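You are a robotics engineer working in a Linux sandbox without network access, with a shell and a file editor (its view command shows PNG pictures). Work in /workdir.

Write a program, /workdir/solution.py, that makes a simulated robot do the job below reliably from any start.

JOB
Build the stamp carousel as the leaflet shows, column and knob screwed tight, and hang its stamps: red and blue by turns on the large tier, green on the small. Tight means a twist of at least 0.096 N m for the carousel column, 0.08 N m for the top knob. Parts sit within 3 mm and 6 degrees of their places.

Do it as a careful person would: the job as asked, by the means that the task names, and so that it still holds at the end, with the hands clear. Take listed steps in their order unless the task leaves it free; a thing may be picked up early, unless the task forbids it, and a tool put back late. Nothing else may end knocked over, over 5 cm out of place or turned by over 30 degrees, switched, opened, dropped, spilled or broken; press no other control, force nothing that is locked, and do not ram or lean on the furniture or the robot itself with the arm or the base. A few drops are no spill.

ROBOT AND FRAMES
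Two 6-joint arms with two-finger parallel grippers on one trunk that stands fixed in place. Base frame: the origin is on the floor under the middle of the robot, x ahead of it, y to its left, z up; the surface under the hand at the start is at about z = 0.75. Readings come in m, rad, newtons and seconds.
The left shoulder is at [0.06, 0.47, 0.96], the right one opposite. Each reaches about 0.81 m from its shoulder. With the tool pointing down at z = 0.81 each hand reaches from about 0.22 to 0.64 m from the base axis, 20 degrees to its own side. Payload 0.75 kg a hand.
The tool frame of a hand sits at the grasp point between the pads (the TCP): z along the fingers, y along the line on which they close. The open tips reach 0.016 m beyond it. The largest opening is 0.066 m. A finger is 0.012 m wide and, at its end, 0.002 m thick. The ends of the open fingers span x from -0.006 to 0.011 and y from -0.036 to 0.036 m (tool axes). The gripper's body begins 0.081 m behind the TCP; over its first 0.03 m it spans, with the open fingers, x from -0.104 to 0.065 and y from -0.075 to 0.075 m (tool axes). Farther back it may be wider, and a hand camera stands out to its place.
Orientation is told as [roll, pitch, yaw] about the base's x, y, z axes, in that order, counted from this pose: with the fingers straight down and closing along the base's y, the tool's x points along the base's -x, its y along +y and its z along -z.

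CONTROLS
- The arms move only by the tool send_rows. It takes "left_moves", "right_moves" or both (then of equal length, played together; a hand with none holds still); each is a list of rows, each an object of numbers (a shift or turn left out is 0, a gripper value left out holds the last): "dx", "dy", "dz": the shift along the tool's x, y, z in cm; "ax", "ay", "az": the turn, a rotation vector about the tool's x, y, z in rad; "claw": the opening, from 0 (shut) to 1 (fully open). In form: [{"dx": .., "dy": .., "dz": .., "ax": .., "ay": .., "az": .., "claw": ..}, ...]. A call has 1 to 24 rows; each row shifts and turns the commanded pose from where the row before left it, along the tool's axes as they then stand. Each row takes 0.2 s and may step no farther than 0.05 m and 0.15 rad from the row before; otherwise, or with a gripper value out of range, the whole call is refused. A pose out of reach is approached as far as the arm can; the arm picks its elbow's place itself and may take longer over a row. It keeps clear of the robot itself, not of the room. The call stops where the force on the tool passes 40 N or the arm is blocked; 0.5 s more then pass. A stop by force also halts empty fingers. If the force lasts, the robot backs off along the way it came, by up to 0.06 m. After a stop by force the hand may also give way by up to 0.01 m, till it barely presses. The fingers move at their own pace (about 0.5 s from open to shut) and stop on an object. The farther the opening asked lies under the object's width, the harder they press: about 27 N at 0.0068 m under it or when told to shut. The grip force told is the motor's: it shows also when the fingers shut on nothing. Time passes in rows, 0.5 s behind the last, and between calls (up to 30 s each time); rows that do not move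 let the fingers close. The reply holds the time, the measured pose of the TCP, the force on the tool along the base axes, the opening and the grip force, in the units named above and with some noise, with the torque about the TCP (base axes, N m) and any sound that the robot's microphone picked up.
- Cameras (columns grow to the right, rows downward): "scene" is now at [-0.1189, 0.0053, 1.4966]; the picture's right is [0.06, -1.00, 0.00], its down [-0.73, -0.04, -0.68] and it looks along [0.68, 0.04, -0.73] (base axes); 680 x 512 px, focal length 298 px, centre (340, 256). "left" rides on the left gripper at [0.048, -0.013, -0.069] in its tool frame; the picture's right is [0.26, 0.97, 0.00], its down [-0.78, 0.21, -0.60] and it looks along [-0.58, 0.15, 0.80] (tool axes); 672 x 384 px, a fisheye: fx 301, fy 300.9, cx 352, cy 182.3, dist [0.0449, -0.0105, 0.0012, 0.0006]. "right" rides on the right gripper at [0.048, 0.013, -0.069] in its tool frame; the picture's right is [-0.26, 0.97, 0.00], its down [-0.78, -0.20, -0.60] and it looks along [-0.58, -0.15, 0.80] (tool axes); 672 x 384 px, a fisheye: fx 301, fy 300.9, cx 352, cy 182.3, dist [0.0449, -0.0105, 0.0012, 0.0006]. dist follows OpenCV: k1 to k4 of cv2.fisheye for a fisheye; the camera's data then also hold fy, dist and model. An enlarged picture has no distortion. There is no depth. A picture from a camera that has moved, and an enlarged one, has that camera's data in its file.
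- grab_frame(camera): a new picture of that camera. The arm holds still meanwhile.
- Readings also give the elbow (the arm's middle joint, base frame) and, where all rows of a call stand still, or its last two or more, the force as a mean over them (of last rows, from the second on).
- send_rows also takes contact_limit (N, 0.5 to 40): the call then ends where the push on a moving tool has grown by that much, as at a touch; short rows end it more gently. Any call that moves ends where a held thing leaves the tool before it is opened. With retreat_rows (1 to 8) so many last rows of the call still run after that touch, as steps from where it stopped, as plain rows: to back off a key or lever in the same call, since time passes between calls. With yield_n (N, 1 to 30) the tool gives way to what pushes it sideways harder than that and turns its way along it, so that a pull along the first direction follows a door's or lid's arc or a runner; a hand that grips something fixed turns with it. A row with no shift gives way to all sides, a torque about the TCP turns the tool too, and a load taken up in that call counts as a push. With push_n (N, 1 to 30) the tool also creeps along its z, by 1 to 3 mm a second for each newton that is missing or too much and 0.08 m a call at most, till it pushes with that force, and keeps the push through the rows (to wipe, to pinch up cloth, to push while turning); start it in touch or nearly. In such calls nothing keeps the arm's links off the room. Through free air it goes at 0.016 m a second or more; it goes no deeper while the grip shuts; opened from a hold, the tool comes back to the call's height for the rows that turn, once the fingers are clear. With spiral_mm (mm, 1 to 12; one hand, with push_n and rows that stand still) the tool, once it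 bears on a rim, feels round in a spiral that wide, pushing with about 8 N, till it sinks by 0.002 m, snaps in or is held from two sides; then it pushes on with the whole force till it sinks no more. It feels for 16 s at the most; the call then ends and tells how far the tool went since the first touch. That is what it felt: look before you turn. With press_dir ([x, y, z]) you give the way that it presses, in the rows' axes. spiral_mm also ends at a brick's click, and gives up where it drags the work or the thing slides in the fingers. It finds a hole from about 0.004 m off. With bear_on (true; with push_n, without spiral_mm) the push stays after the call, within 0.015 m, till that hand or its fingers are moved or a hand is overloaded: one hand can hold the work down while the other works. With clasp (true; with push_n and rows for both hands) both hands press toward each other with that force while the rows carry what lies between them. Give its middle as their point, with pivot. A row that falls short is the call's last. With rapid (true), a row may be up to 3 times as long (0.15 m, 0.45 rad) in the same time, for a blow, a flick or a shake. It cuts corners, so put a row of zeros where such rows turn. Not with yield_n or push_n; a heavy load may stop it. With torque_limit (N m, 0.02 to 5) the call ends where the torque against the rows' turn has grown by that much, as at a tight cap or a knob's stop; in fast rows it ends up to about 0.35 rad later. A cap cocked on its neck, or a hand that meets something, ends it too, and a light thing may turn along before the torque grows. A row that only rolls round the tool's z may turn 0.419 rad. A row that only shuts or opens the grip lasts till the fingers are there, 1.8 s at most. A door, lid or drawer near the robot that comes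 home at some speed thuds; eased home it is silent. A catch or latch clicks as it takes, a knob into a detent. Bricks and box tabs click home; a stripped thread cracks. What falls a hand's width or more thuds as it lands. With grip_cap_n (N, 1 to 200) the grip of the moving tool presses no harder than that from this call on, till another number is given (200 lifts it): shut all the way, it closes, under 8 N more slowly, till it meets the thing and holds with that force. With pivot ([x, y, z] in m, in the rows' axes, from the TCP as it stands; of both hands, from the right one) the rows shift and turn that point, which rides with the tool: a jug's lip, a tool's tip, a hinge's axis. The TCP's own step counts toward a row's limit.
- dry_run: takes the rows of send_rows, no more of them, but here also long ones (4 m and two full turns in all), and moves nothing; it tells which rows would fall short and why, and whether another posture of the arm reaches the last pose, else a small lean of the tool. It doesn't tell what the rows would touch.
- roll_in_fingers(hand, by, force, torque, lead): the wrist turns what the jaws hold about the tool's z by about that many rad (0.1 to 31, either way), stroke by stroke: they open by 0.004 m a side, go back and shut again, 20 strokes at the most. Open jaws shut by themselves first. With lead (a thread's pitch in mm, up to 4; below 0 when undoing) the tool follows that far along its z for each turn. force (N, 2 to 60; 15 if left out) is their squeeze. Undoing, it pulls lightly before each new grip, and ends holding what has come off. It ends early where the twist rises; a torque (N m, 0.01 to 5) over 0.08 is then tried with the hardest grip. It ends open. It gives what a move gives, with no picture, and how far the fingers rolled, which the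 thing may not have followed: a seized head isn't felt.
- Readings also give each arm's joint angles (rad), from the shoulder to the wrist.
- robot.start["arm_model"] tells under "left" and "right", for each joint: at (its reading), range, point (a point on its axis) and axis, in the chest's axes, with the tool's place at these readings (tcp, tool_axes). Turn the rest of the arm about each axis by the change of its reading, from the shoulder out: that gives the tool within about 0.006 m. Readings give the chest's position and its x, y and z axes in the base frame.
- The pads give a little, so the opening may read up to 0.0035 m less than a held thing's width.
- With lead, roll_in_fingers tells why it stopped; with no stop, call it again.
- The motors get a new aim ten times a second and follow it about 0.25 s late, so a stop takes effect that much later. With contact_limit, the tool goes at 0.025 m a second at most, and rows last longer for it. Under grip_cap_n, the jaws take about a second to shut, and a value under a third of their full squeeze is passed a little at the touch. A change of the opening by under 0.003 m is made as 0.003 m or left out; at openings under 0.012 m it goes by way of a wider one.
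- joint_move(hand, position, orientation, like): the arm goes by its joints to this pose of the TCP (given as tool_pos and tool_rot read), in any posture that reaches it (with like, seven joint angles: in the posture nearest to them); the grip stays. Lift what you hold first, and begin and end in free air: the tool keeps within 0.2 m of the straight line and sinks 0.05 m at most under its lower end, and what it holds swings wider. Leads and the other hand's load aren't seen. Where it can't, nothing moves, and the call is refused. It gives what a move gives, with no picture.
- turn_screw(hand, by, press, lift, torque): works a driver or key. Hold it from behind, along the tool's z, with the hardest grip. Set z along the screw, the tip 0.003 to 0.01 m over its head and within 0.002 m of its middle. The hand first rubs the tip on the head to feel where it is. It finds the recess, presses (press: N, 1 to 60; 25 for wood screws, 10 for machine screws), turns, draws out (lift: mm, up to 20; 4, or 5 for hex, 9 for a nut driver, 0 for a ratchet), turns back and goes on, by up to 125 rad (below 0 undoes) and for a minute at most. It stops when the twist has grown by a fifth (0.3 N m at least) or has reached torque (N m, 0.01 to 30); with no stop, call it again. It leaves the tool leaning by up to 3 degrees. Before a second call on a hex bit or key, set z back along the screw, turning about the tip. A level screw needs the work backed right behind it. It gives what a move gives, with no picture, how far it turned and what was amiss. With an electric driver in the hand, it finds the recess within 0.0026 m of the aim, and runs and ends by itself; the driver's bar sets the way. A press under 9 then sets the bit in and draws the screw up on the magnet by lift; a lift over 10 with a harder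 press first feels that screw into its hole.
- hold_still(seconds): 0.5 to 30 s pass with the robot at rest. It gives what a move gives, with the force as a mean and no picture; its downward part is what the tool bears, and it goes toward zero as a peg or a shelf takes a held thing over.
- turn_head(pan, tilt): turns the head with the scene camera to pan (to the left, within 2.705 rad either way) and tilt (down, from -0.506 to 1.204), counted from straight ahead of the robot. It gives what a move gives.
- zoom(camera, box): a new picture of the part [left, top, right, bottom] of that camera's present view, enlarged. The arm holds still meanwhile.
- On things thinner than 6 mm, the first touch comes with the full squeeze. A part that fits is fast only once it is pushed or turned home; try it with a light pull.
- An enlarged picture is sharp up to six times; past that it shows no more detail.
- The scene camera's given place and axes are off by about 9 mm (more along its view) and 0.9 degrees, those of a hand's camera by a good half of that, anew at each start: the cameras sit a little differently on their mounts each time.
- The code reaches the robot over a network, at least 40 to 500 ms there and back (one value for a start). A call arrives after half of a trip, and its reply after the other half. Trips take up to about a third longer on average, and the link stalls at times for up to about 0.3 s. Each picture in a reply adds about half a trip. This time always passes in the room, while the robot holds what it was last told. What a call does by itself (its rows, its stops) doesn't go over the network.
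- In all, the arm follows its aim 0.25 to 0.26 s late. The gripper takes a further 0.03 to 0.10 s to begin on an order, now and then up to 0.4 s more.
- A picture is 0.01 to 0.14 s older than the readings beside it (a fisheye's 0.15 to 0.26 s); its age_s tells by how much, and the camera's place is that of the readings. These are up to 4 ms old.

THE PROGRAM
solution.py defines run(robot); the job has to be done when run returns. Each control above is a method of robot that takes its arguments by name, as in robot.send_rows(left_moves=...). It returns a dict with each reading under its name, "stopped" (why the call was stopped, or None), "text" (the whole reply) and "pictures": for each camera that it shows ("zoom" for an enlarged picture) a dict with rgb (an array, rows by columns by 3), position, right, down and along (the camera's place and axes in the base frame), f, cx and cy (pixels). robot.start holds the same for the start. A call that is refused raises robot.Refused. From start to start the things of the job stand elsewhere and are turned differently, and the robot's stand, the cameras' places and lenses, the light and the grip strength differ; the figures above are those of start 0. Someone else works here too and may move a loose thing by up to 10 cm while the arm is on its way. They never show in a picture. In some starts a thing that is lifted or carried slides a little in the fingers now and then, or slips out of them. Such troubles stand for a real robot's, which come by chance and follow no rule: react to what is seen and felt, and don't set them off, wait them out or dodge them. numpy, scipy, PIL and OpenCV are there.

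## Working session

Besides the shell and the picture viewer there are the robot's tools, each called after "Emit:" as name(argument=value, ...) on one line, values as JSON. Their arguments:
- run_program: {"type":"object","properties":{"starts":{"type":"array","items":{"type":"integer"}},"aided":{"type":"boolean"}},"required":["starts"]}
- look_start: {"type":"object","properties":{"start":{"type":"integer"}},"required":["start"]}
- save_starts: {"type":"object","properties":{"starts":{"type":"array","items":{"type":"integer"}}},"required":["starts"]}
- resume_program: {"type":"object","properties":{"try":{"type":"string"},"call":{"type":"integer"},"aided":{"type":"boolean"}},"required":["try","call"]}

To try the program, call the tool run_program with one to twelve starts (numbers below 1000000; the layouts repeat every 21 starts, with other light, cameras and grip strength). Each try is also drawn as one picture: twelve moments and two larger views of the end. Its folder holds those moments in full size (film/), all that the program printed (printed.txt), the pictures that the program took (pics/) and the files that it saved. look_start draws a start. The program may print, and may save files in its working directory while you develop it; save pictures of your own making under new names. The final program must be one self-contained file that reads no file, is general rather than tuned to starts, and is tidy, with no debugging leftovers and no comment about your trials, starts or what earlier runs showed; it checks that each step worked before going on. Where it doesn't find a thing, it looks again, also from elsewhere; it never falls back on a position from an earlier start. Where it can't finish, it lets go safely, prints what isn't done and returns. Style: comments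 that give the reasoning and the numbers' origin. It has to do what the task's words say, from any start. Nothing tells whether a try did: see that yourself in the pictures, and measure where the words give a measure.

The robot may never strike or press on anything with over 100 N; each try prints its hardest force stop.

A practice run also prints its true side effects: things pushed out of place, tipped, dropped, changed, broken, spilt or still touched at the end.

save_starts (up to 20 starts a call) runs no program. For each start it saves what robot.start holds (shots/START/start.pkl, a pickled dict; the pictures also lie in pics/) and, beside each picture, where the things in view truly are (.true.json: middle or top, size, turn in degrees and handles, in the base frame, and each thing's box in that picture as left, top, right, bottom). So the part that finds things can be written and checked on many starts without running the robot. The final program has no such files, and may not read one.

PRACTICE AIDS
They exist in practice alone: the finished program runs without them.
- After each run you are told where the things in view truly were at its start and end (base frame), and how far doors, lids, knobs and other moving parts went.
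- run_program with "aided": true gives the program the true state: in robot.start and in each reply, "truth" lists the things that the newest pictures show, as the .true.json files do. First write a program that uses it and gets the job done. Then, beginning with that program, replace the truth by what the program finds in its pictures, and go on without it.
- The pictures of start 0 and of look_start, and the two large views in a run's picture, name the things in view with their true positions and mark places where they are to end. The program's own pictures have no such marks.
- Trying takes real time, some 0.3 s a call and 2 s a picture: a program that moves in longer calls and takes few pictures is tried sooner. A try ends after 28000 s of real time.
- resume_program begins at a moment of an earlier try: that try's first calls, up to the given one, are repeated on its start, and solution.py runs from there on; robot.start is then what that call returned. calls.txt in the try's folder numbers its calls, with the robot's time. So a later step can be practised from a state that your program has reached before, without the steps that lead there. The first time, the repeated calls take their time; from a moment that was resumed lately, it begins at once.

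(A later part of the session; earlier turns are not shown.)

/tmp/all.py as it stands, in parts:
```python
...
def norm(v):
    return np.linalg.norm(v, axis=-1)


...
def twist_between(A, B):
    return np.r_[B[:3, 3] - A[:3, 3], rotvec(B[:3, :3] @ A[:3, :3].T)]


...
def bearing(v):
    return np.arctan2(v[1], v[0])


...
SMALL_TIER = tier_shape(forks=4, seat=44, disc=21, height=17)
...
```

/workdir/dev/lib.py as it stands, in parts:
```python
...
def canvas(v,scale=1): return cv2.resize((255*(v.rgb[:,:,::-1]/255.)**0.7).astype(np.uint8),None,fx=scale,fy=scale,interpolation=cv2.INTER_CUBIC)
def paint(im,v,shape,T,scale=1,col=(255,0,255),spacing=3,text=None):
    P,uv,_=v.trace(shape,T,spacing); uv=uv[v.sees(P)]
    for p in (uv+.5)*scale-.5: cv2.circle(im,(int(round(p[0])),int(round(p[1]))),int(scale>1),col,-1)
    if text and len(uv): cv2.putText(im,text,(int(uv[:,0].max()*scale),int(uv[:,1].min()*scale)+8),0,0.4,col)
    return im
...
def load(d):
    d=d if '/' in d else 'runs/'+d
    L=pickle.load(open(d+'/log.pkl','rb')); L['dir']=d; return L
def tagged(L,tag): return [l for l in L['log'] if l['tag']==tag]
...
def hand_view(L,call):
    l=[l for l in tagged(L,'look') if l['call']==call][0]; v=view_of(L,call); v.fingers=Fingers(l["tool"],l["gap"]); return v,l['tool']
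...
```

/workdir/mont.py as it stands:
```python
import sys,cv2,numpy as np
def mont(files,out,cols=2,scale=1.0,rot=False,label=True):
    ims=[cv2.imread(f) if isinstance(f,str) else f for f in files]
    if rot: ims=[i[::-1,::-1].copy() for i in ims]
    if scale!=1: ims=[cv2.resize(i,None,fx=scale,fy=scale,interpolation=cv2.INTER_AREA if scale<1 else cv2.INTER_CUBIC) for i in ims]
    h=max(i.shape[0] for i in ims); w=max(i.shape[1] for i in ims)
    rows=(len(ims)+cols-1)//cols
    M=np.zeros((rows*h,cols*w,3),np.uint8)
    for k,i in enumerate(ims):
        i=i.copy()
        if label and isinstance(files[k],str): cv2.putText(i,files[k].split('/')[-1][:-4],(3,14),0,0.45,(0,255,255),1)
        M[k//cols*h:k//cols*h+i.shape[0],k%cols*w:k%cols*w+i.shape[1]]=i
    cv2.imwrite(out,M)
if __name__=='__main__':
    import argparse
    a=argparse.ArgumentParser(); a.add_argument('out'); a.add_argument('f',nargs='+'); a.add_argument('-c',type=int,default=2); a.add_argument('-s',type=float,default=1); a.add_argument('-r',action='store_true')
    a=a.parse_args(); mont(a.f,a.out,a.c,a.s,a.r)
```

```bash
cd /workdir && python3 dev/r.py 020_start8 900 910 >/dev/null; sed -n '/^90[0-9]\|^91[0-2]/p' runs/020_start8/calls.txt | cut -c1-260; ls runs/020_start8/pics | tail -60 | head -30; cat dev/lib.py
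```

```text
900 1993.5 s grab_frame
901 2004.3 s send_rows
902 2005.8 s send_rows
903 2005.9 s grab_frame
904 2008.8 s send_rows
905 2012.1 s send_rows
906 2013.5 s send_rows
907 2015.3 s send_rows
908 2017.0 s send_rows
909 2019.2 s send_rows
910 2019.3 s grab_frame
911 2025.8 s send_rows
912 2027.2 s send_rows
891_zoom.json
891_zoom.png
895_right.json
895_right.png
899_right.json
899_right.png
901_right.json
901_right.png
910_right.json
910_right.png
912_right.json
912_right.png
916_right.json
916_right.png
918_right.json
918_right.png
928_right.json
928_right.png
930_right.json
930_right.png
934_right.json
934_right.png
936_right.json
936_right.png
945_right.json
945_right.png
953_zoom.json
953_zoom.png
956_right.json
956_right.png
import sys,os,pickle,glob,json,time
os.environ.setdefault('OMP_NUM_THREADS','1'); os.environ.setdefault('OPENBLAS_NUM_THREADS','1')
sys.path.insert(0,'/workdir/dev'); sys.path.insert(0,'/workdir')
_SRC="".join(open(f).read() for f in sorted(glob.glob("/workdir/src/p*.py")))+open("/workdir/src/z_dev.py").read(); open("/tmp/all.py","w").write(_SRC); exec(compile(_SRC,"/tmp/all.py","exec"))
from ds import load_run
from mont import mont
np.set_printoptions(precision=2,suppress=True,linewidth=220)
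def canvas(v,scale=1): return cv2.resize((255*(v.rgb[:,:,::-1]/255.)**0.7).astype(np.uint8),None,fx=scale,fy=scale,interpolation=cv2.INTER_CUBIC)
def paint(im,v,shape,T,scale=1,col=(255,0,255),spacing=3,text=None):
    P,uv,_=v.trace(shape,T,spacing); uv=uv[v.sees(P)]
    for p in (uv+.5)*scale-.5: cv2.circle(im,(int(round(p[0])),int(round(p[1]))),int(scale>1),col,-1)
    if text and len(uv): cv2.putText(im,text,(int(uv[:,0].max()*scale),int(uv[:,1].min()*scale)+8),0,0.4,col)
    return im
def crop(v,shape,T,size=400,pad=15,col=(255,0,255),text=None):
    P,uv,_=v.trace(shape,T,3); ok=v.sees(P); c=(uv.min(0)+uv.max(0))/2; w=(uv.max(0)-uv.min(0)).max()+2*pad; s=size/w
    M=np.array([[s,0,size/2-s*c[0]],[0,s,size/2-s*c[1]]]); im=cv2.warpAffine(canvas(v),M,(size,size),flags=cv2.INTER_CUBIC)
    for p in uv[ok]@M[:,:2].T+M[:,2]: cv2.circle(im,(int(round(p[0])),int(round(p[1]))),1 if size>300 else 0,col,-1)
    if text: cv2.putText(im,text,(3,14),0,0.45,(0,255,255))
    return im
def load(d):
    d=d if '/' in d else 'runs/'+d
    L=pickle.load(open(d+'/log.pkl','rb')); L['dir']=d; return L
def tagged(L,tag): return [l for l in L['log'] if l['tag']==tag]
def shown(L,idx,out='/tmp/a.png',cols=4,scale=1): mont([cv2.imdecode(L['shown'][i],1) for i in idx],out,cols,scale)
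def picfiles(L):
    f=sorted([f for f in glob.glob(L['dir']+'/pics/*.png') if not os.path.basename(f).startswith('000_')],key=lambda f:int(os.path.basename(f).split('_')[0]))
    return f[len(f)-tagged(L,'call')[-1]['pic']:]
def hand_view(L,call):
    l=[l for l in tagged(L,'look') if l['call']==call][0]; v=view_of(L,call); v.fingers=Fingers(l["tool"],l["gap"]); return v,l['tool']
def view_of(L,call,camera=None):
    """the View of the picture taken by that call (1-based), with the camera pose that the program used"""
    c=[l for l in L['log'] if l['tag']=='call' and l['call']==call][0]; p=dict(list(c['reply']['pictures'].values())[0]); p['rgb']=cv2.imread(picfiles(L)[c['pic']-1])[:,:,::-1].copy()
    return View(p,camera if camera is not None else [l for l in tagged(L,'look') if l['call']==call][0]['camera'])
import copy
def job_at(L,label=None):
    class R: pass
    S=[s for s in tagged(L,'state') if label in (None,s['label'])]
    return restore(R(),copy.deepcopy(dict(start=L['start'],state=S[0 if label is None else -1]['state'])),Job)
```

View /tmp/a.png

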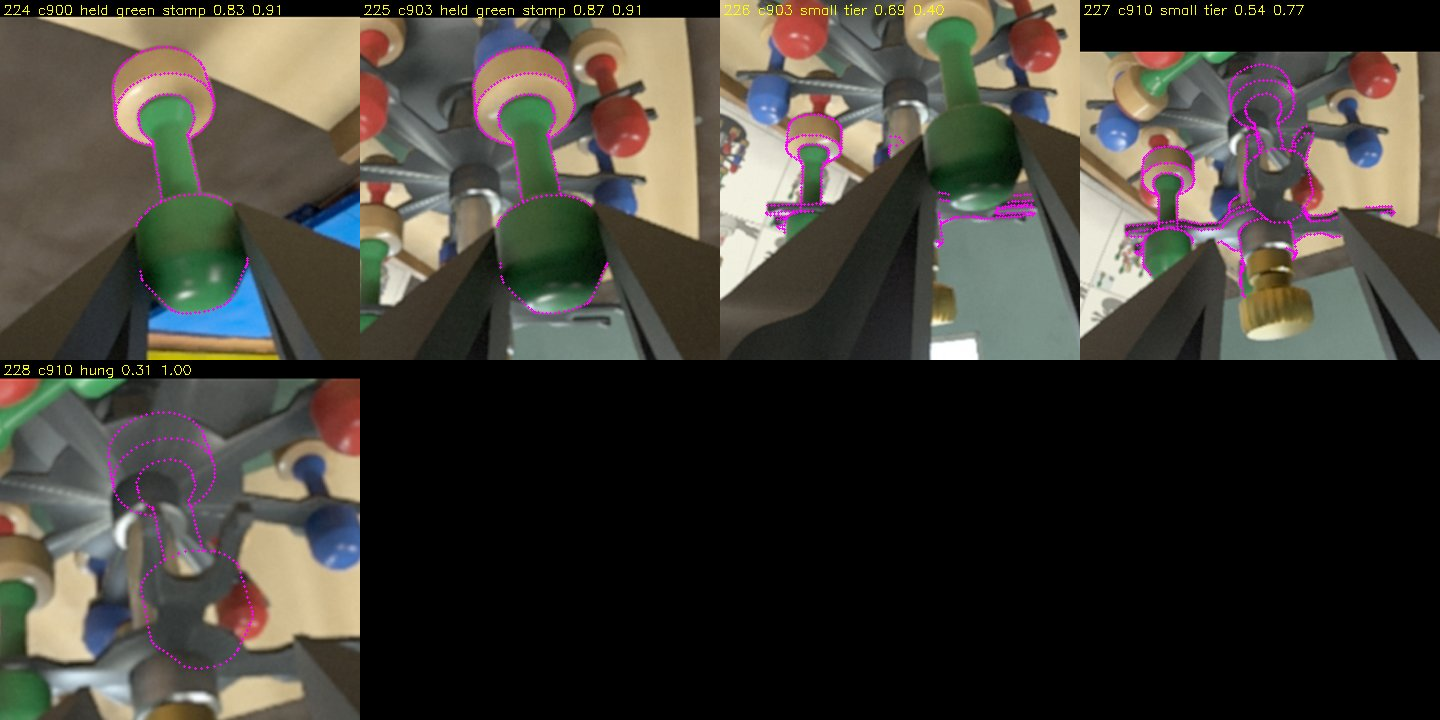

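```bash
cd /workdir && cat > /tmp/t.py <<'E'
exec(open('/workdir/dev/lib.py').read())
L=load('020_start8')
R=[l for l in L['log'] if l['tag']=='resting' and l['name']=='small tier' and 890<=l['call']<=920]
ims=[]
for c in (903,910):
    v,T=hand_view(L,c)
    l=[r for r in R if r['call']==c][0]
    for P,col in ((l['was'],(0,255,255)),(l['now'],(255,0,255))):
        im=canvas(v,2); paint(im,v,SMALL_TIER,P,2,col); ims.append(im[100:768,300:1100])
for l in R: print(l['call'],np.degrees(bearing(l['was'][:3,0])),np.degrees(bearing(l['now'][:3,0])),l['now'][:3,3]*1e3)
mont(ims,'/tmp/a.png',2,1)
for l in tagged(L,'call'):
    if 900<=l['call']<=910:
        r=l['reply']; print(l['call'],r['right_force'],r['right_finger_gap'],r['right_grip_force'],r['stopped'],[x for x in r['text'].split('\n') if 'ound' in x or 'heard' in x])
E
python3 /tmp/t.py
```

```text
893 144.8532668759658 143.34736320629193 [  0.85   1.47 138.99]
903 143.34736320629193 148.6501721454923 [ -0.21   0.09 138.86]
910 148.6501721454923 154.42305996865306 [  0.61   3.91 138.81]
918 154.42305996865306 153.76140341557684 [  0.38   1.84 138.89]
918 153.76140341557684 153.77573504567596 [  0.37   1.85 138.89]Traceback (most recent call last):
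  File "/tmp/t.py", line 14, in <module>
    r=l['reply']; print(l['call'],r['right_force'],r['right_finger_gap'],r['right_grip_force'],r['stopped'],[x for x in r['text'].split('\n') if 'ound' in x or 'heard' in x])
                                  ~^^^^^^^^^^^^^^^
KeyError: 'right_force'
```

View /tmp/a.png

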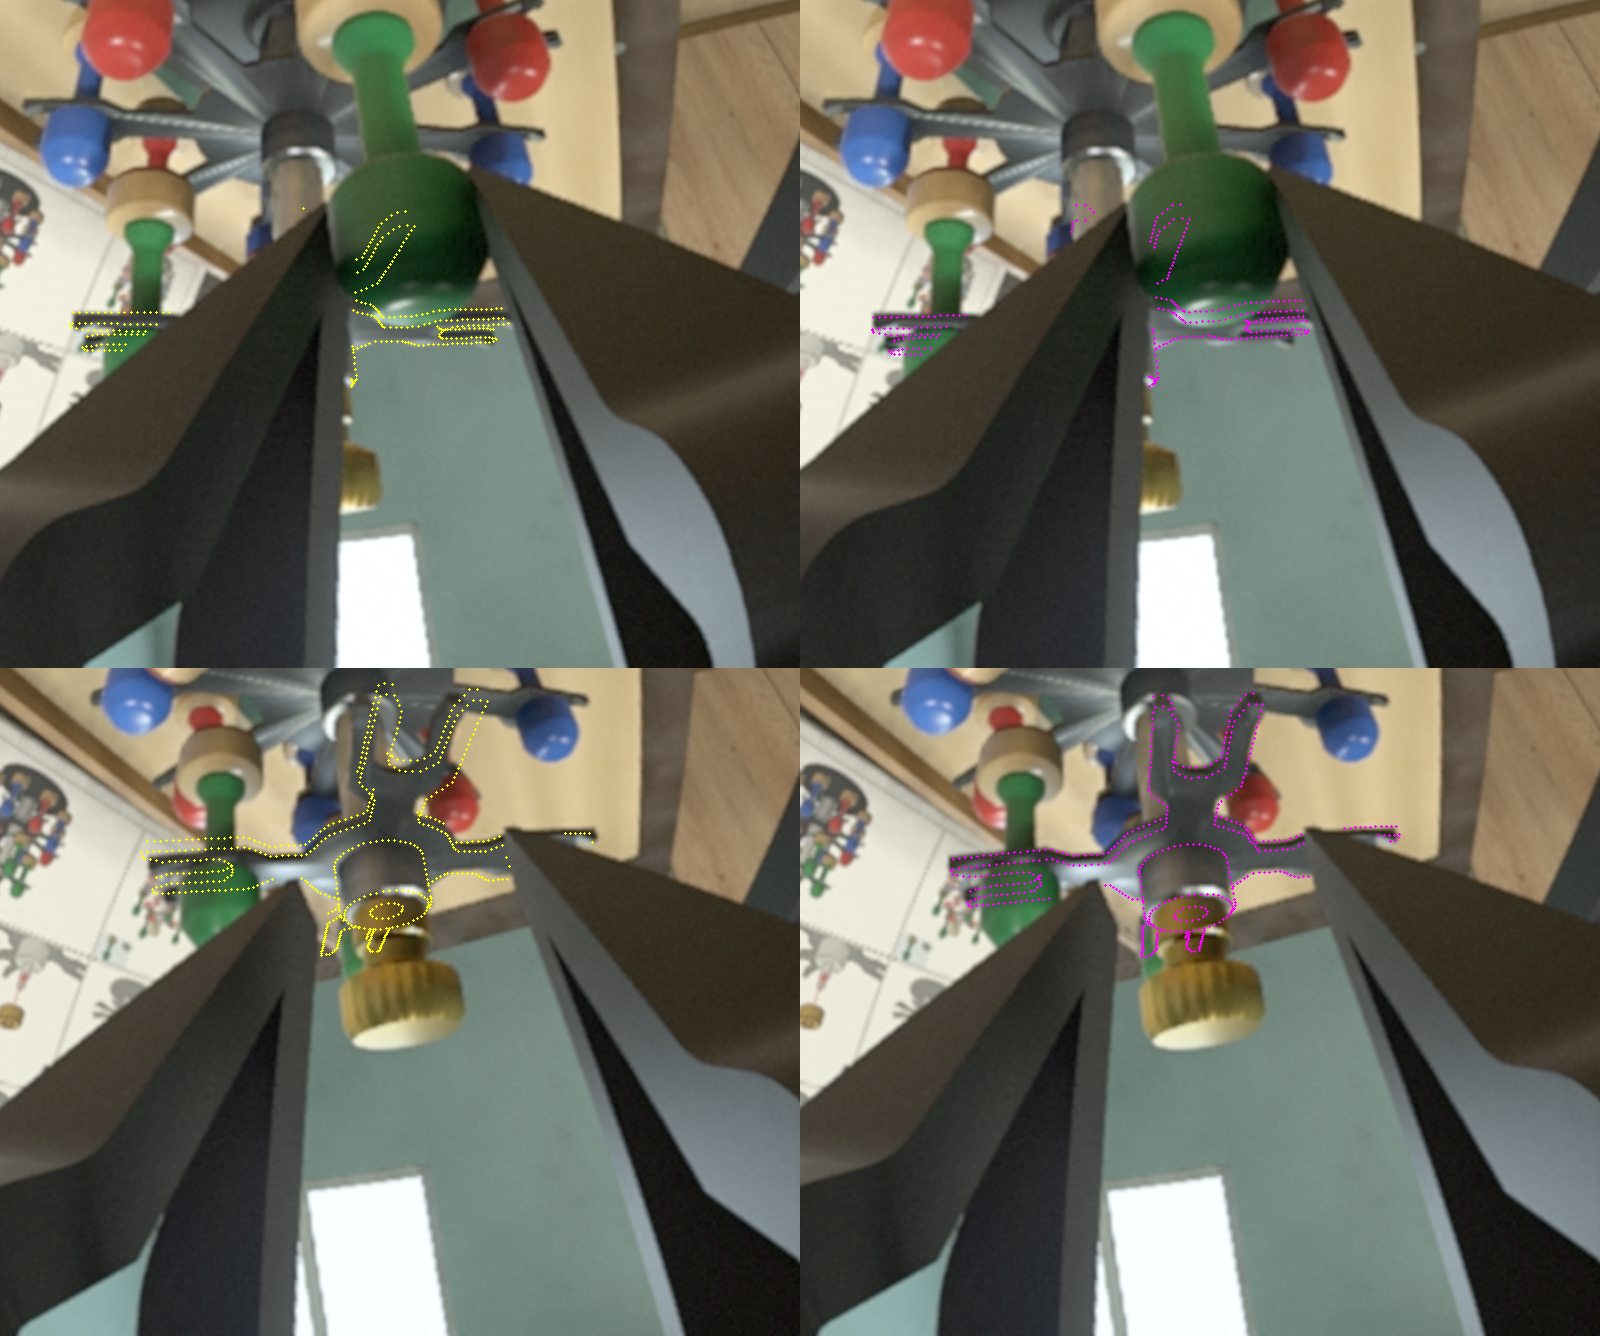

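```bash
cd /workdir && cat > /tmp/t.py <<'E'
exec(open('/workdir/dev/lib.py').read())
rows=[]
for d in sorted(glob.glob('runs/020_start*'))+sorted(glob.glob('runs/019_start*')):
    L=load(d); log=[l for l in L['log'] if l['tag'] in('resting','say','held')]
    for i,l in enumerate(log):
        if l['tag']=='say' and l['text'].startswith('in fork') and log[i-1]['tag']=='resting' and 'tier' in log[i-1]['name']:
            a,b=log[i-1],log[i+1]
            r=lambda x:np.degrees(twist_between(x['was'],x['now'])[5])
            miss=np.array([float(x) for x in l['text'].split('[')[1].rstrip(']').split()])
            rows.append((d[5:],a['call'],a['name'],a['score'],a['seen'],r(a),r(b) if b['tag']=='resting' else np.nan,norm(miss[:2]),miss[2],norm((a['now']-a['was'])[:2,3])*1e3))
pickle.dump(rows,open('/tmp/rows.pkl','wb'))
for n in ('large tier','small tier'):
    R=np.array([r[3:] for r in rows if r[2]==n]); print(n,len(R)); print(' cols score seen rot_before rot_after missxy missz shift')
    print(np.nanpercentile(np.abs(R),[5,25,50,75,90,97,100],axis=0))
for r in rows:
    if abs(r[5])>2.2 or abs(r[6])>2.2 or r[7]>2.5 or r[8]<-4: print(r[0],r[1],r[2],np.round(r[3:],2))
E
python3 /tmp/t.py; cat src/p4_vision.py
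```

```text
large tier 183
 cols score seen rot_before rot_after missxy missz shift
[[ 0.61  0.21  0.06  0.05  0.41  0.1   0.38]
 [ 0.67  0.29  0.23  0.23  0.78  0.35  0.97]
 [ 0.71  0.34  0.46  0.54  1.21  0.7   1.42]
 [ 0.73  0.4   0.89  1.28  1.72  1.4   1.9 ]
 [ 0.76  0.45  1.59  1.89  2.51  2.44  2.46]
 [ 0.78  0.57  3.93  3.47  3.92  3.55  3.14]
 [ 0.82  0.81 12.78 10.68 10.97  7.7   4.55]]
small tier 88
 cols score seen rot_before rot_after missxy missz shift
[[ 0.61  0.18  0.07  0.28  0.42  0.1   0.41]
 [ 0.69  0.25  0.3   0.8   0.85  0.4   0.72]
 [ 0.73  0.31  0.58  1.52  1.3   0.8   1.34]
 [ 0.76  0.39  1.2   2.62  1.93  1.62  2.58]
 [ 0.81  0.49  2.58  4.5   2.73  2.4   3.48]
 [ 0.83  0.71  5.62  5.8   4.84  3.14  4.19]
 [ 0.84  0.89  6.97  9.55 28.99  5.6   5.15]]
020_start11 669 large tier [ 0.72  0.2  -0.39  2.73  2.34 -0.    2.6 ]
020_start15 703 large tier [ 0.78  0.2   0.72  3.09  4.03 -1.    4.32]
020_start15 815 small tier [ 0.84  0.18  0.85  5.52  2.88 -0.8   2.64]
020_start15 834 small tier [ 0.79  0.36  0.01 -3.06  1.89 -2.5   1.5 ]
020_start15 858 small tier [ 0.74  0.24  2.2   3.92  2.8  -0.6   1.64]
020_start17 570 large tier [ 0.69  0.19 -4.48 -1.34  2.6  -0.7   2.07]
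020_start17 663 large tier [0.62 0.49 0.41 4.06 2.81 2.2  2.13]
020_start17 687 large tier [ 0.68  0.37  0.24 -2.48  1.94 -1.1   2.1 ]
020_start17 705 large tier [ 0.7   0.38  0.1  -0.84  2.64  0.4   1.  ]
020_start17 732 large tier [ 0.61  0.33 -1.62  0.25  3.13  0.4   1.9 ]
020_start17 842 small tier [ 0.61  0.33  0.12 -3.38  0.76 -0.9   5.15]
020_start18 843 small tier [ 0.72  0.24  0.01  4.81  2.48 -0.9   2.74]
020_start22 670 large tier [ 0.65  0.26 -3.47 -1.53  1.12 -1.5   1.12]
020_start22 882 small tier [ 0.79  0.44 -1.74  2.32  1.4  -3.1   0.51]
020_start24 766 small tier [ 0.74  0.31  0.77 -3.22  3.38  0.8   3.45]
020_start24 834 small tier [ 0.67  0.25 -6.83  0.46  1.41 -1.1   1.2 ]
020_start25 593 large tier [ 0.68  0.26 -3.06 -0.53  1.03  0.5   0.76]
020_start25 708 large tier [ 0.61  0.41 -0.37  0.47  2.88  1.6   2.74]
020_start25 823 small tier [ 0.72  0.35  4.21 -0.89  0.51 -0.1   1.85]
020_start25 849 small tier [ 0.65  0.41 -1.37 -2.37  1.03 -0.7   1.38]
020_start27 608 large tier [ 0.73  0.21 -7.89 -1.61  2.27 -2.8   1.02]
020_start27 721 large tier [ 0.7   0.29  0.02 -2.57  2.61 -1.4   0.83]
020_start27 815 small tier [ 0.84  0.44 -0.04  4.56  1.61 -0.7   0.98]
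020_start27 882 small tier [ 0.77  0.75  0.9  -8.04  5.82 -2.4   4.25]
020_start30 866 large tier [ 0.63  0.43 -3.03  0.69  0.4   0.5   0.96]
020_start30 1070 small tier [ 0.7   0.39 -0.16  2.21  0.61 -0.9   0.65]
020_start30 1132 small tier [ 0.73  0.45 -0.13 -2.29  2.28 -0.6   1.36]
020_start33 601 large tier [ 0.82  0.28 -2.79  1.2   0.76  0.8   0.92]
020_start33 851 small tier [ 0.82  0.32  0.07  2.41  2.01 -1.3   2.26]
020_start35 850 small tier [ 0.71  0.29  0.71  2.72  0.89 -0.4   0.56]
020_start35 870 small tier [ 0.77  0.24 -3.62 -4.48  2.04  2.1   1.81]
020_start8 652 large tier [ 0.65  0.24 -4.03  0.07  0.63 -0.7   0.36]
020_start8 706 large tier [ 0.58  0.36 -1.39  2.48  2.53 -2.    2.8 ]
020_start8 859 small tier [ 0.74  0.34 -0.24  2.91  2.31 -1.7   0.64]
020_start8 903 small tier [ 0.69  0.4   5.3   5.77  3.81 -5.6   1.45]
020_start8 961 small tier [0.64 0.27 2.13 0.71 2.7  1.   1.15]
019_start0 657 large tier [ 0.68  0.31 -1.42  1.93  1.   -7.7   2.26]
019_start0 802 small tier [ 0.72  0.17 -3.96  0.21  1.64 -0.8   0.06]
019_start10 489 large tier [ 0.72  0.23 -3.81 -4.1   8.3  -4.8   1.45]
019_start10 553 large tier [ 0.76  0.39 -0.87  2.    2.62  2.    1.27]
019_start10 605 large tier [ 0.72  0.38  0.76 -5.63  8.03 -5.    0.59]
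019_start10 635 large tier [ 0.72  0.35 -1.01  1.47  0.22 -5.1   1.64]
019_start10 669 large tier [ 0.64  0.38 -0.37 -2.84  4.85 -0.2   0.65]
019_start10 789 small tier [ 0.73  0.61 -0.27  2.6   2.01 -0.3   3.04]
019_start13 514 large tier [  0.71   0.35 -12.78  -1.02   2.34   0.2    1.13]
019_start13 602 large tier [ 0.66  0.25 -0.93  2.23  1.94 -1.    1.11]
019_start13 751 small tier [ 0.74  0.36  1.19  3.77  1.97 -2.2   2.48]
019_start14 649 large tier [ 0.78  0.29 -0.47  3.7   3.84  2.5   1.02]
019_start14 920 small tier [0.7  0.7  0.69 4.92 3.4  3.2  0.53]
019_start16 586 large tier [ 0.68  0.42 -0.05  1.88  0.92 -4.2   1.94]
019_start16 643 large tier [ 0.67  0.32 -0.24  3.2   3.05 -2.6   1.97]
019_start16 659 small tier [ 0.68  0.28  6.12 -5.64  4.65  1.1   4.15]
019_start16 680 small tier [ 0.71  0.49 -0.56  9.55  1.39  1.8   1.38]
019_start19 526 large tier [ 0.62  0.39 -2.43 -0.07  1.3   0.3   1.  ]
019_start19 620 large tier [ 0.74  0.32 -0.32 -0.8   2.63 -0.    1.31]
019_start19 667 large tier [ 0.72  0.35  1.22  2.68  1.7  -1.1   1.72]
019_start19 707 small tier [0.81 0.23 0.81 2.24 1.26 0.2  1.92]
019_start19 754 small tier [ 0.73  0.3   0.45  2.28  1.03 -0.8   0.7 ]
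019_start19 777 small tier [0.71 0.37 0.34 3.17 2.33 0.1  2.65]
019_start2 658 small tier [0.65 0.25 0.4  0.94 2.64 0.6  0.61]
019_start2 719 small tier [ 0.74  0.27  1.2  -5.85  5.13 -1.9   3.56]
019_start3 540 large tier [ 0.75  0.27 -5.95 -0.31  0.45  0.3   0.58]
019_start3 623 large tier [0.67 0.44 0.56 0.24 2.55 0.4  1.65]
019_start3 714 small tier [ 0.54  0.26  6.97  3.42 28.99  0.3   4.8 ]
019_start3 739 small tier [ 0.81  0.18 -0.45 -3.2   1.58  1.3   1.67]
019_start3 761 small tier [ 0.66  0.18  1.67 -3.04  1.96 -0.7   4.07]
019_start3 785 small tier [ 0.71  0.23  0.43 -2.7   1.22 -0.4   3.76]
019_start4 550 large tier [ 0.72  0.37 -0.13 -0.78  2.52 -0.7   1.87]
019_start4 660 large tier [ 0.72  0.45  0.1   3.93  3.99 -2.5   3.24]
019_start4 766 large tier [  0.68   0.81   0.4  -10.68  10.97  -2.2    1.38]
019_start6 527 large tier [ 0.72  0.18 -4.21 -1.39  1.35  0.9   0.38]
019_start6 721 small tier [ 0.71  0.29 -4.53 -0.31  1.91  0.5   3.73]
019_start6 738 small tier [ 0.66  0.49 -3.13  2.07  1.27 -0.6   2.84]
019_start6 811 small tier [ 0.73  0.89  2.35  0.82  0.1  -1.5   1.89]


# --------------------------------------------------------------------------------------
# Vision. Nothing is told by brightness alone, for the light varies: a shape's outline is
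# laid on the picture's edges, first by trying many poses, then by least squares.
# --------------------------------------------------------------------------------------
OPPONENT = np.array([[0.33, 0.34, 0.33], [1, -1, 0], [0.5, 0.5, -1]], np.float32)
FAINT = 0.025           # an edge's step in log brightness per pixel that counts half
# A fit's score is the share of the outline in sight that meets edges; weakest is that share among
# the pieces that run one way, for the way in which it is least. Seen is the share of the outline that
# is in sight, and length the number of its points.
Fit = namedtuple("Fit", "pose score weakest seen length information")
# Where a part is, the score is 0.6 to 0.95; where it isn't, under 0.4. The best that a search of
# the whole table finds by chance has an evidence of up to 0.66.
SEEN, SURE = 0.48, 0.69


def told_camera(picture):
    """The camera's pose as the robot tells it, in the base frame."""
    axes = np.array([picture["right"], picture["down"], picture["along"]]).T
    return pose(Rotation.from_matrix(axes).as_matrix(), picture["position"])


class View:
    """A picture and the pose of its camera (x right, y down, z along)."""

    def __init__(self, picture, camera):
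        self.camera, self.rgb = camera, np.asarray(picture["rgb"])
        self.focal = np.array([picture["f"], picture.get("fy", picture["f"])])
        self.centre = np.array([picture["cx"], picture["cy"]]) - 0.5
        self.bend = picture["dist"] if picture.get("model") == "fisheye" else None
        self.size = np.array(self.rgb.shape[1::-1])
        self.covered = np.zeros(self.rgb.shape[:2], np.uint8)
        self.fingers = self.screens = Rods([])  # known things that hide what is behind them
        self._tones, self._grain = {}, {}

    @property
    def eye(self):
        return self.camera[:3, 3]

    def pixels(self, points):
        local = (points - self.eye) @ self.camera[:3, :3]
        if self.bend is None:
            scale = 1 / np.maximum(local[..., 2], 1e-3)
        else:
            out = np.hypot(local[..., 0], local[..., 1]) + 1e-12
            angle = np.arctan2(out, local[..., 2])
            scale = angle * np.polyval([*self.bend[::-1], 1], angle ** 2) / out
        return local[..., :2] * scale[..., None] * self.focal + self.centre

    def pixel_size(self, point):
        return norm(point - self.eye) / self.focal[0]

    def _cells(self, pixels):
        cells = np.clip(pixels + 0.5, 0, self.size - 1).astype(int)
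        return cells[..., 1], cells[..., 0]

    def frames(self, pixels):
        """Whether these pixels lie in the picture and not on something that covers it."""
        inside = ((pixels > 3) & (pixels < self.size - 4)).all(-1)
        return inside & (self.covered[self._cells(pixels)] == 0)

    def hidden(self, points):
        return (self.fingers.hides(points, self.eye, 0.4 * MM)
                | self.screens.hides(points, self.eye, 0.4 * MM))

    def sees(self, points):
        return self.frames(self.pixels(points)) & ~self.hidden(points)

    def colour(self, points):
        """Red against green and yellow against blue where these points appear."""
        return self.tones(2)[self._cells(self.pixels(points))][..., 1:]

    def cover(self, bodies, margin):
        """Leaves out what convex bodies, each given by its corners, fill in the picture."""
        mask = np.zeros_like(self.covered)
        for corners in np.clip(self.pixels(bodies), -20000, 20000).round().astype(np.int32):
            cv2.fillConvexPoly(mask, cv2.convexHull(corners), 1)
        self.covered |= cv2.dilate(mask, np.ones((2 * margin + 1,) * 2))

    def discount(self, shape, T):
        """Leaves out the edges of a known thing, so that they can't pass for another's."""
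        mask = np.zeros_like(self.covered)
        mask[self._cells(self.trace(shape, T, 1)[1])] = 1
        self.covered |= cv2.dilate(mask, np.ones((5, 5)))

    def tones(self, scale):
        """Log brightness, red against green and yellow against blue, blurred to a scale."""
        if scale not in self._tones:
            sharp = np.log(self.rgb.astype(np.float32) + 40) @ OPPONENT.T
            self._tones[scale] = cv2.GaussianBlur(sharp, (0, 0), 0.9 * scale)
        return self._tones[scale]

    def support(self, pixels, normals, scale):
        """From 0 to 1: how clearly an edge with that normal passes through each pixel."""
        if scale not in self._grain:
            gx, gy = (cv2.Sobel(self.tones(scale), -1, *way) * scale / 8 for way in ((1, 0), (0, 1)))
            xx, yy, xy = (gx * gx).sum(2), (gy * gy).sum(2), (gx * gy).sum(2)
            total = xx + yy + FAINT ** 2
            self._grain[scale] = (xx - yy) / total, 2 * xy / total
        cells = self._cells(pixels)
        straight, slant = (part[cells] for part in self._grain[scale])
        nx, ny = normals.T
        return np.maximum(straight * (nx * nx - ny * ny) + slant * 2 * nx * ny, 0)

    def edges(self, pixels, normals, scale, reach):
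        """All edges within reach along each normal: their offsets and their weights."""
        offsets = np.arange(-reach - 1, reach + 1.01, 0.5) * scale
        profile = 0
        for aside in np.array([-1.5, 0, 1.5]) * scale:
            grid = (pixels + aside * normals[:, ::-1] * [1, -1])[:, None]
            grid = (grid + offsets[:, None] * normals[:, None]).astype(np.float32)
            profile = profile + cv2.remap(self.tones(scale), grid, None, cv2.INTER_CUBIC,
                                          borderMode=cv2.BORDER_REPLICATE) / 3
        slope = norm(profile[:, 2:] - profile[:, :-2])
        before, here, after = slope[:, :-2], slope[:, 1:-1], slope[:, 2:]
        peak = np.where((here > before) & (here >= after), here, 0)
        between = 0.25 * scale * (before - after) / np.minimum(before - 2 * here + after, -1e-9)
        return offsets[2:-2] + between * (peak > 0), peak ** 2 / (peak ** 2 + FAINT ** 2)

    def trace(self, shape, T, spacing):
        """The outline of a shape at T: its points, their pixels and its normals there."""
        step = spacing * self.pixel_size(apply(T, shape.height / 2 * EZ))
        edges = carry(T, shape.outline(apply(inv(T), self.eye), step))
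        pixels = self.pixels(edges[:, :3])
        ways = unit(self.pixels(edges[:, :3] + 1e-5 * edges[:, 3:]) - pixels)
        return edges[:, :3], pixels, ways[:, ::-1] * [1, -1]


def scan(shape, T, view, twists, grain, pivot=None, evenly=False):
    """The edge support of a shape at each of many twists away from T, which are about grain
    apart. The outline is worked out once, so the twists have to be moderate. Evenly, short ends
    count as much as long sides."""
    scale = 2 ** int(np.clip(np.round(np.log2(0.6 * grain / view.pixel_size(T[:3, 3]))), 0, 3))
    points, _, normals = view.trace(shape, T, 3 * scale)
    chosen = np.flatnonzero(~view.hidden(points))
    chosen = chosen[::len(chosen) // 200 + 1]
    points, normals = points[chosen], normals[chosen]
    if twists[:, 3:].any():
        pivot = T[:3, 3] if pivot is None else pivot
        points = (points - pivot) @ turn(-twists[:, 3:]) + pivot
    pixels = view.pixels(points + twists[:, None, :3])
    weights = 1 / ((normals @ normals.T) ** 4).sum(1) if evenly else np.ones(len(normals))
    seen = view.frames(pixels) * weights
    # What is out of sight neither helps nor harms, as long as half is in sight.
    enough = np.maximum(seen.sum(1), weights.sum() / 2 + 1e-6)
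    return (view.support(pixels, normals, scale) * seen).sum(1) / enough


def peaks(scores, places, apart, count):
    """The indices of the best scores whose places differ by more than apart."""
    scores, found = scores.copy(), []
    while len(found) < count and scores.max() > 0:
        found.append(scores.argmax())
        scores[norm(places - places[found[-1]]) <= apart] = 0
    return found


def align(shape, T, views, freedom, slack, pivot=None):
    """Fits a shape's pose to the edges in the views, starting within slack (m) of the truth.
    Every point may take any edge near it, and the tolerance shrinks step by step, so that
    clutter and shadows drop out."""
    pivot = apply(T, shape.height / 2 * EZ) if pivot is None else pivot
    x = np.zeros(freedom.shape[1])
    for share in (1, 0.4, 0.15, 0):
        twist = freedom @ x
        now = moved(T, twist, pivot)
        slopes, offsets, weights, reaches, ways, whole, length = [], [], [], [], [], [], 0
        for view in views:
            reach = max(share * slack / view.pixel_size(now[:3, 3]), 2.0)
            scale = 2 ** int(np.clip(np.ceil(np.log2(reach / 8)), 0, 3))
            points, pixels, normals = view.trace(shape, now, 3 * scale)
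            seen = np.flatnonzero(view.sees(points))
            every, length = len(seen) // 700 + 1, length + len(seen)
            seen = seen[::every]
            whole.append(len(points) / every)
            if len(seen):
                points, pixels, normals = points[seen], pixels[seen], normals[seen]
                nudged = view.pixels(points[:, None] + 1e-5 * np.eye(3)) - pixels[:, None]
                pull = (nudged * normals[:, None]).sum(-1) / 1e-5
                slopes.append(np.c_[pull, np.cross(points - pivot - twist[:3], pull)] @ freedom)
                offset, weight = view.edges(pixels, normals, scale, 8)
                offsets.append(offset)
                weights.append(weight * (np.abs(offset) < reach + 1))
                reaches.append(np.full(len(seen), reach))
                ways.append(normals)
        if not slopes:
            return Fit(T, 0.0, 0.0, 0.0, 0, None)
        slopes, offsets, weights, reaches = map(np.concatenate, (slopes, offsets, weights, reaches))
        rows, change = np.arange(len(slopes)), np.zeros_like(x)
        for narrowing in np.geomspace(0.7, 0.2, 7):
            width = np.maximum(narrowing * reaches, 0.6)
            miss = offsets - (slopes @ change)[:, None]
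            trust = weights / (1 + (miss / width[:, None]) ** 2) ** 2
            best = trust.argmax(1)
            # Neighbouring points err alike, so four of them count as one measurement.
            weighted = slopes.T * trust[rows, best] / (4 * width ** 2)
            information = weighted @ slopes + np.eye(len(x))
            change = np.linalg.solve(information, weighted @ offsets[rows, best] - x)
        x = x + change
    met = (weights / (1 + (miss / 1.2) ** 4)).max(1)
    facing = np.array([np.vstack(ways) @ heading(k * np.pi / 12)[:2] for k in range(12)]) ** 4
    weakest = (facing @ met / (facing.sum(1) + 1)).min()
    return Fit(moved(T, freedom @ x, pivot), met.mean(), weakest, len(met) / max(whole), length,
               information)


def grid(*axes):
    """All twists that combine one entry of each axis; an axis is (twist, step, steps a side)."""
    twists = np.zeros((1, 6))
    for way, step, count in axes:
        ticks = np.arange(-count, count + 1)[:, None] * step * np.asarray(way)
        twists = (twists[:, None] + ticks).reshape(-1, 6)
    return twists


SHIFT_X, SHIFT_Y, SHIFT_Z, TURN_X, TURN_Y, TURN_Z = np.eye(6)


def locate(shape, T, view, freedom, pivot):
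    """Fits a shape that may be anywhere within 2.5 deviations of each freedom."""
    arms = view.trace(shape, T, 6)[0] - pivot
    spans = np.array([norm(way[:3] + np.cross(way[3:], arms)).max() for way in freedom.T])
    grain = 1.5 * MM
    while np.prod(2 * (2.5 * spans // grain) + 1) > 5000:
        grain *= 1.15
    counts = (2.5 * spans // grain).astype(int)
    twists = grid(*zip(freedom.T, grain / spans, counts))
    support = scan(shape, T, view, twists, grain, pivot)
    starts = twists[peaks(support, twists @ np.linalg.pinv(freedom).T * spans, 2 * grain, 4)]
    return max((align(shape, moved(T, twist, pivot), [view], freedom, 1.3 * grain, pivot + twist[:3])
                for twist in [np.zeros(6), *starts]), key=merit)


def merit(fit):
    """A fit's score, cut down where less than 70 % of the outline was in sight."""
    return fit.score * min(1.0, fit.seen / 0.7)


def gain(fit):
    """How much more of the picture's edges a fit explains than chance would. Seen end-on, a stamp is
    a mere circle, which its head alone matches with a good score but little gain."""
    return (fit.score - 0.35) * fit.length


def evidence(fit):
    """How far a find in clutter is believed. Straight edges pass for the sides of a rod or a tube
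    but not for its ends, so the worst met way counts half."""
    return (fit.score + fit.weakest) / 2 * min(1.0, fit.seen / 0.55)
```

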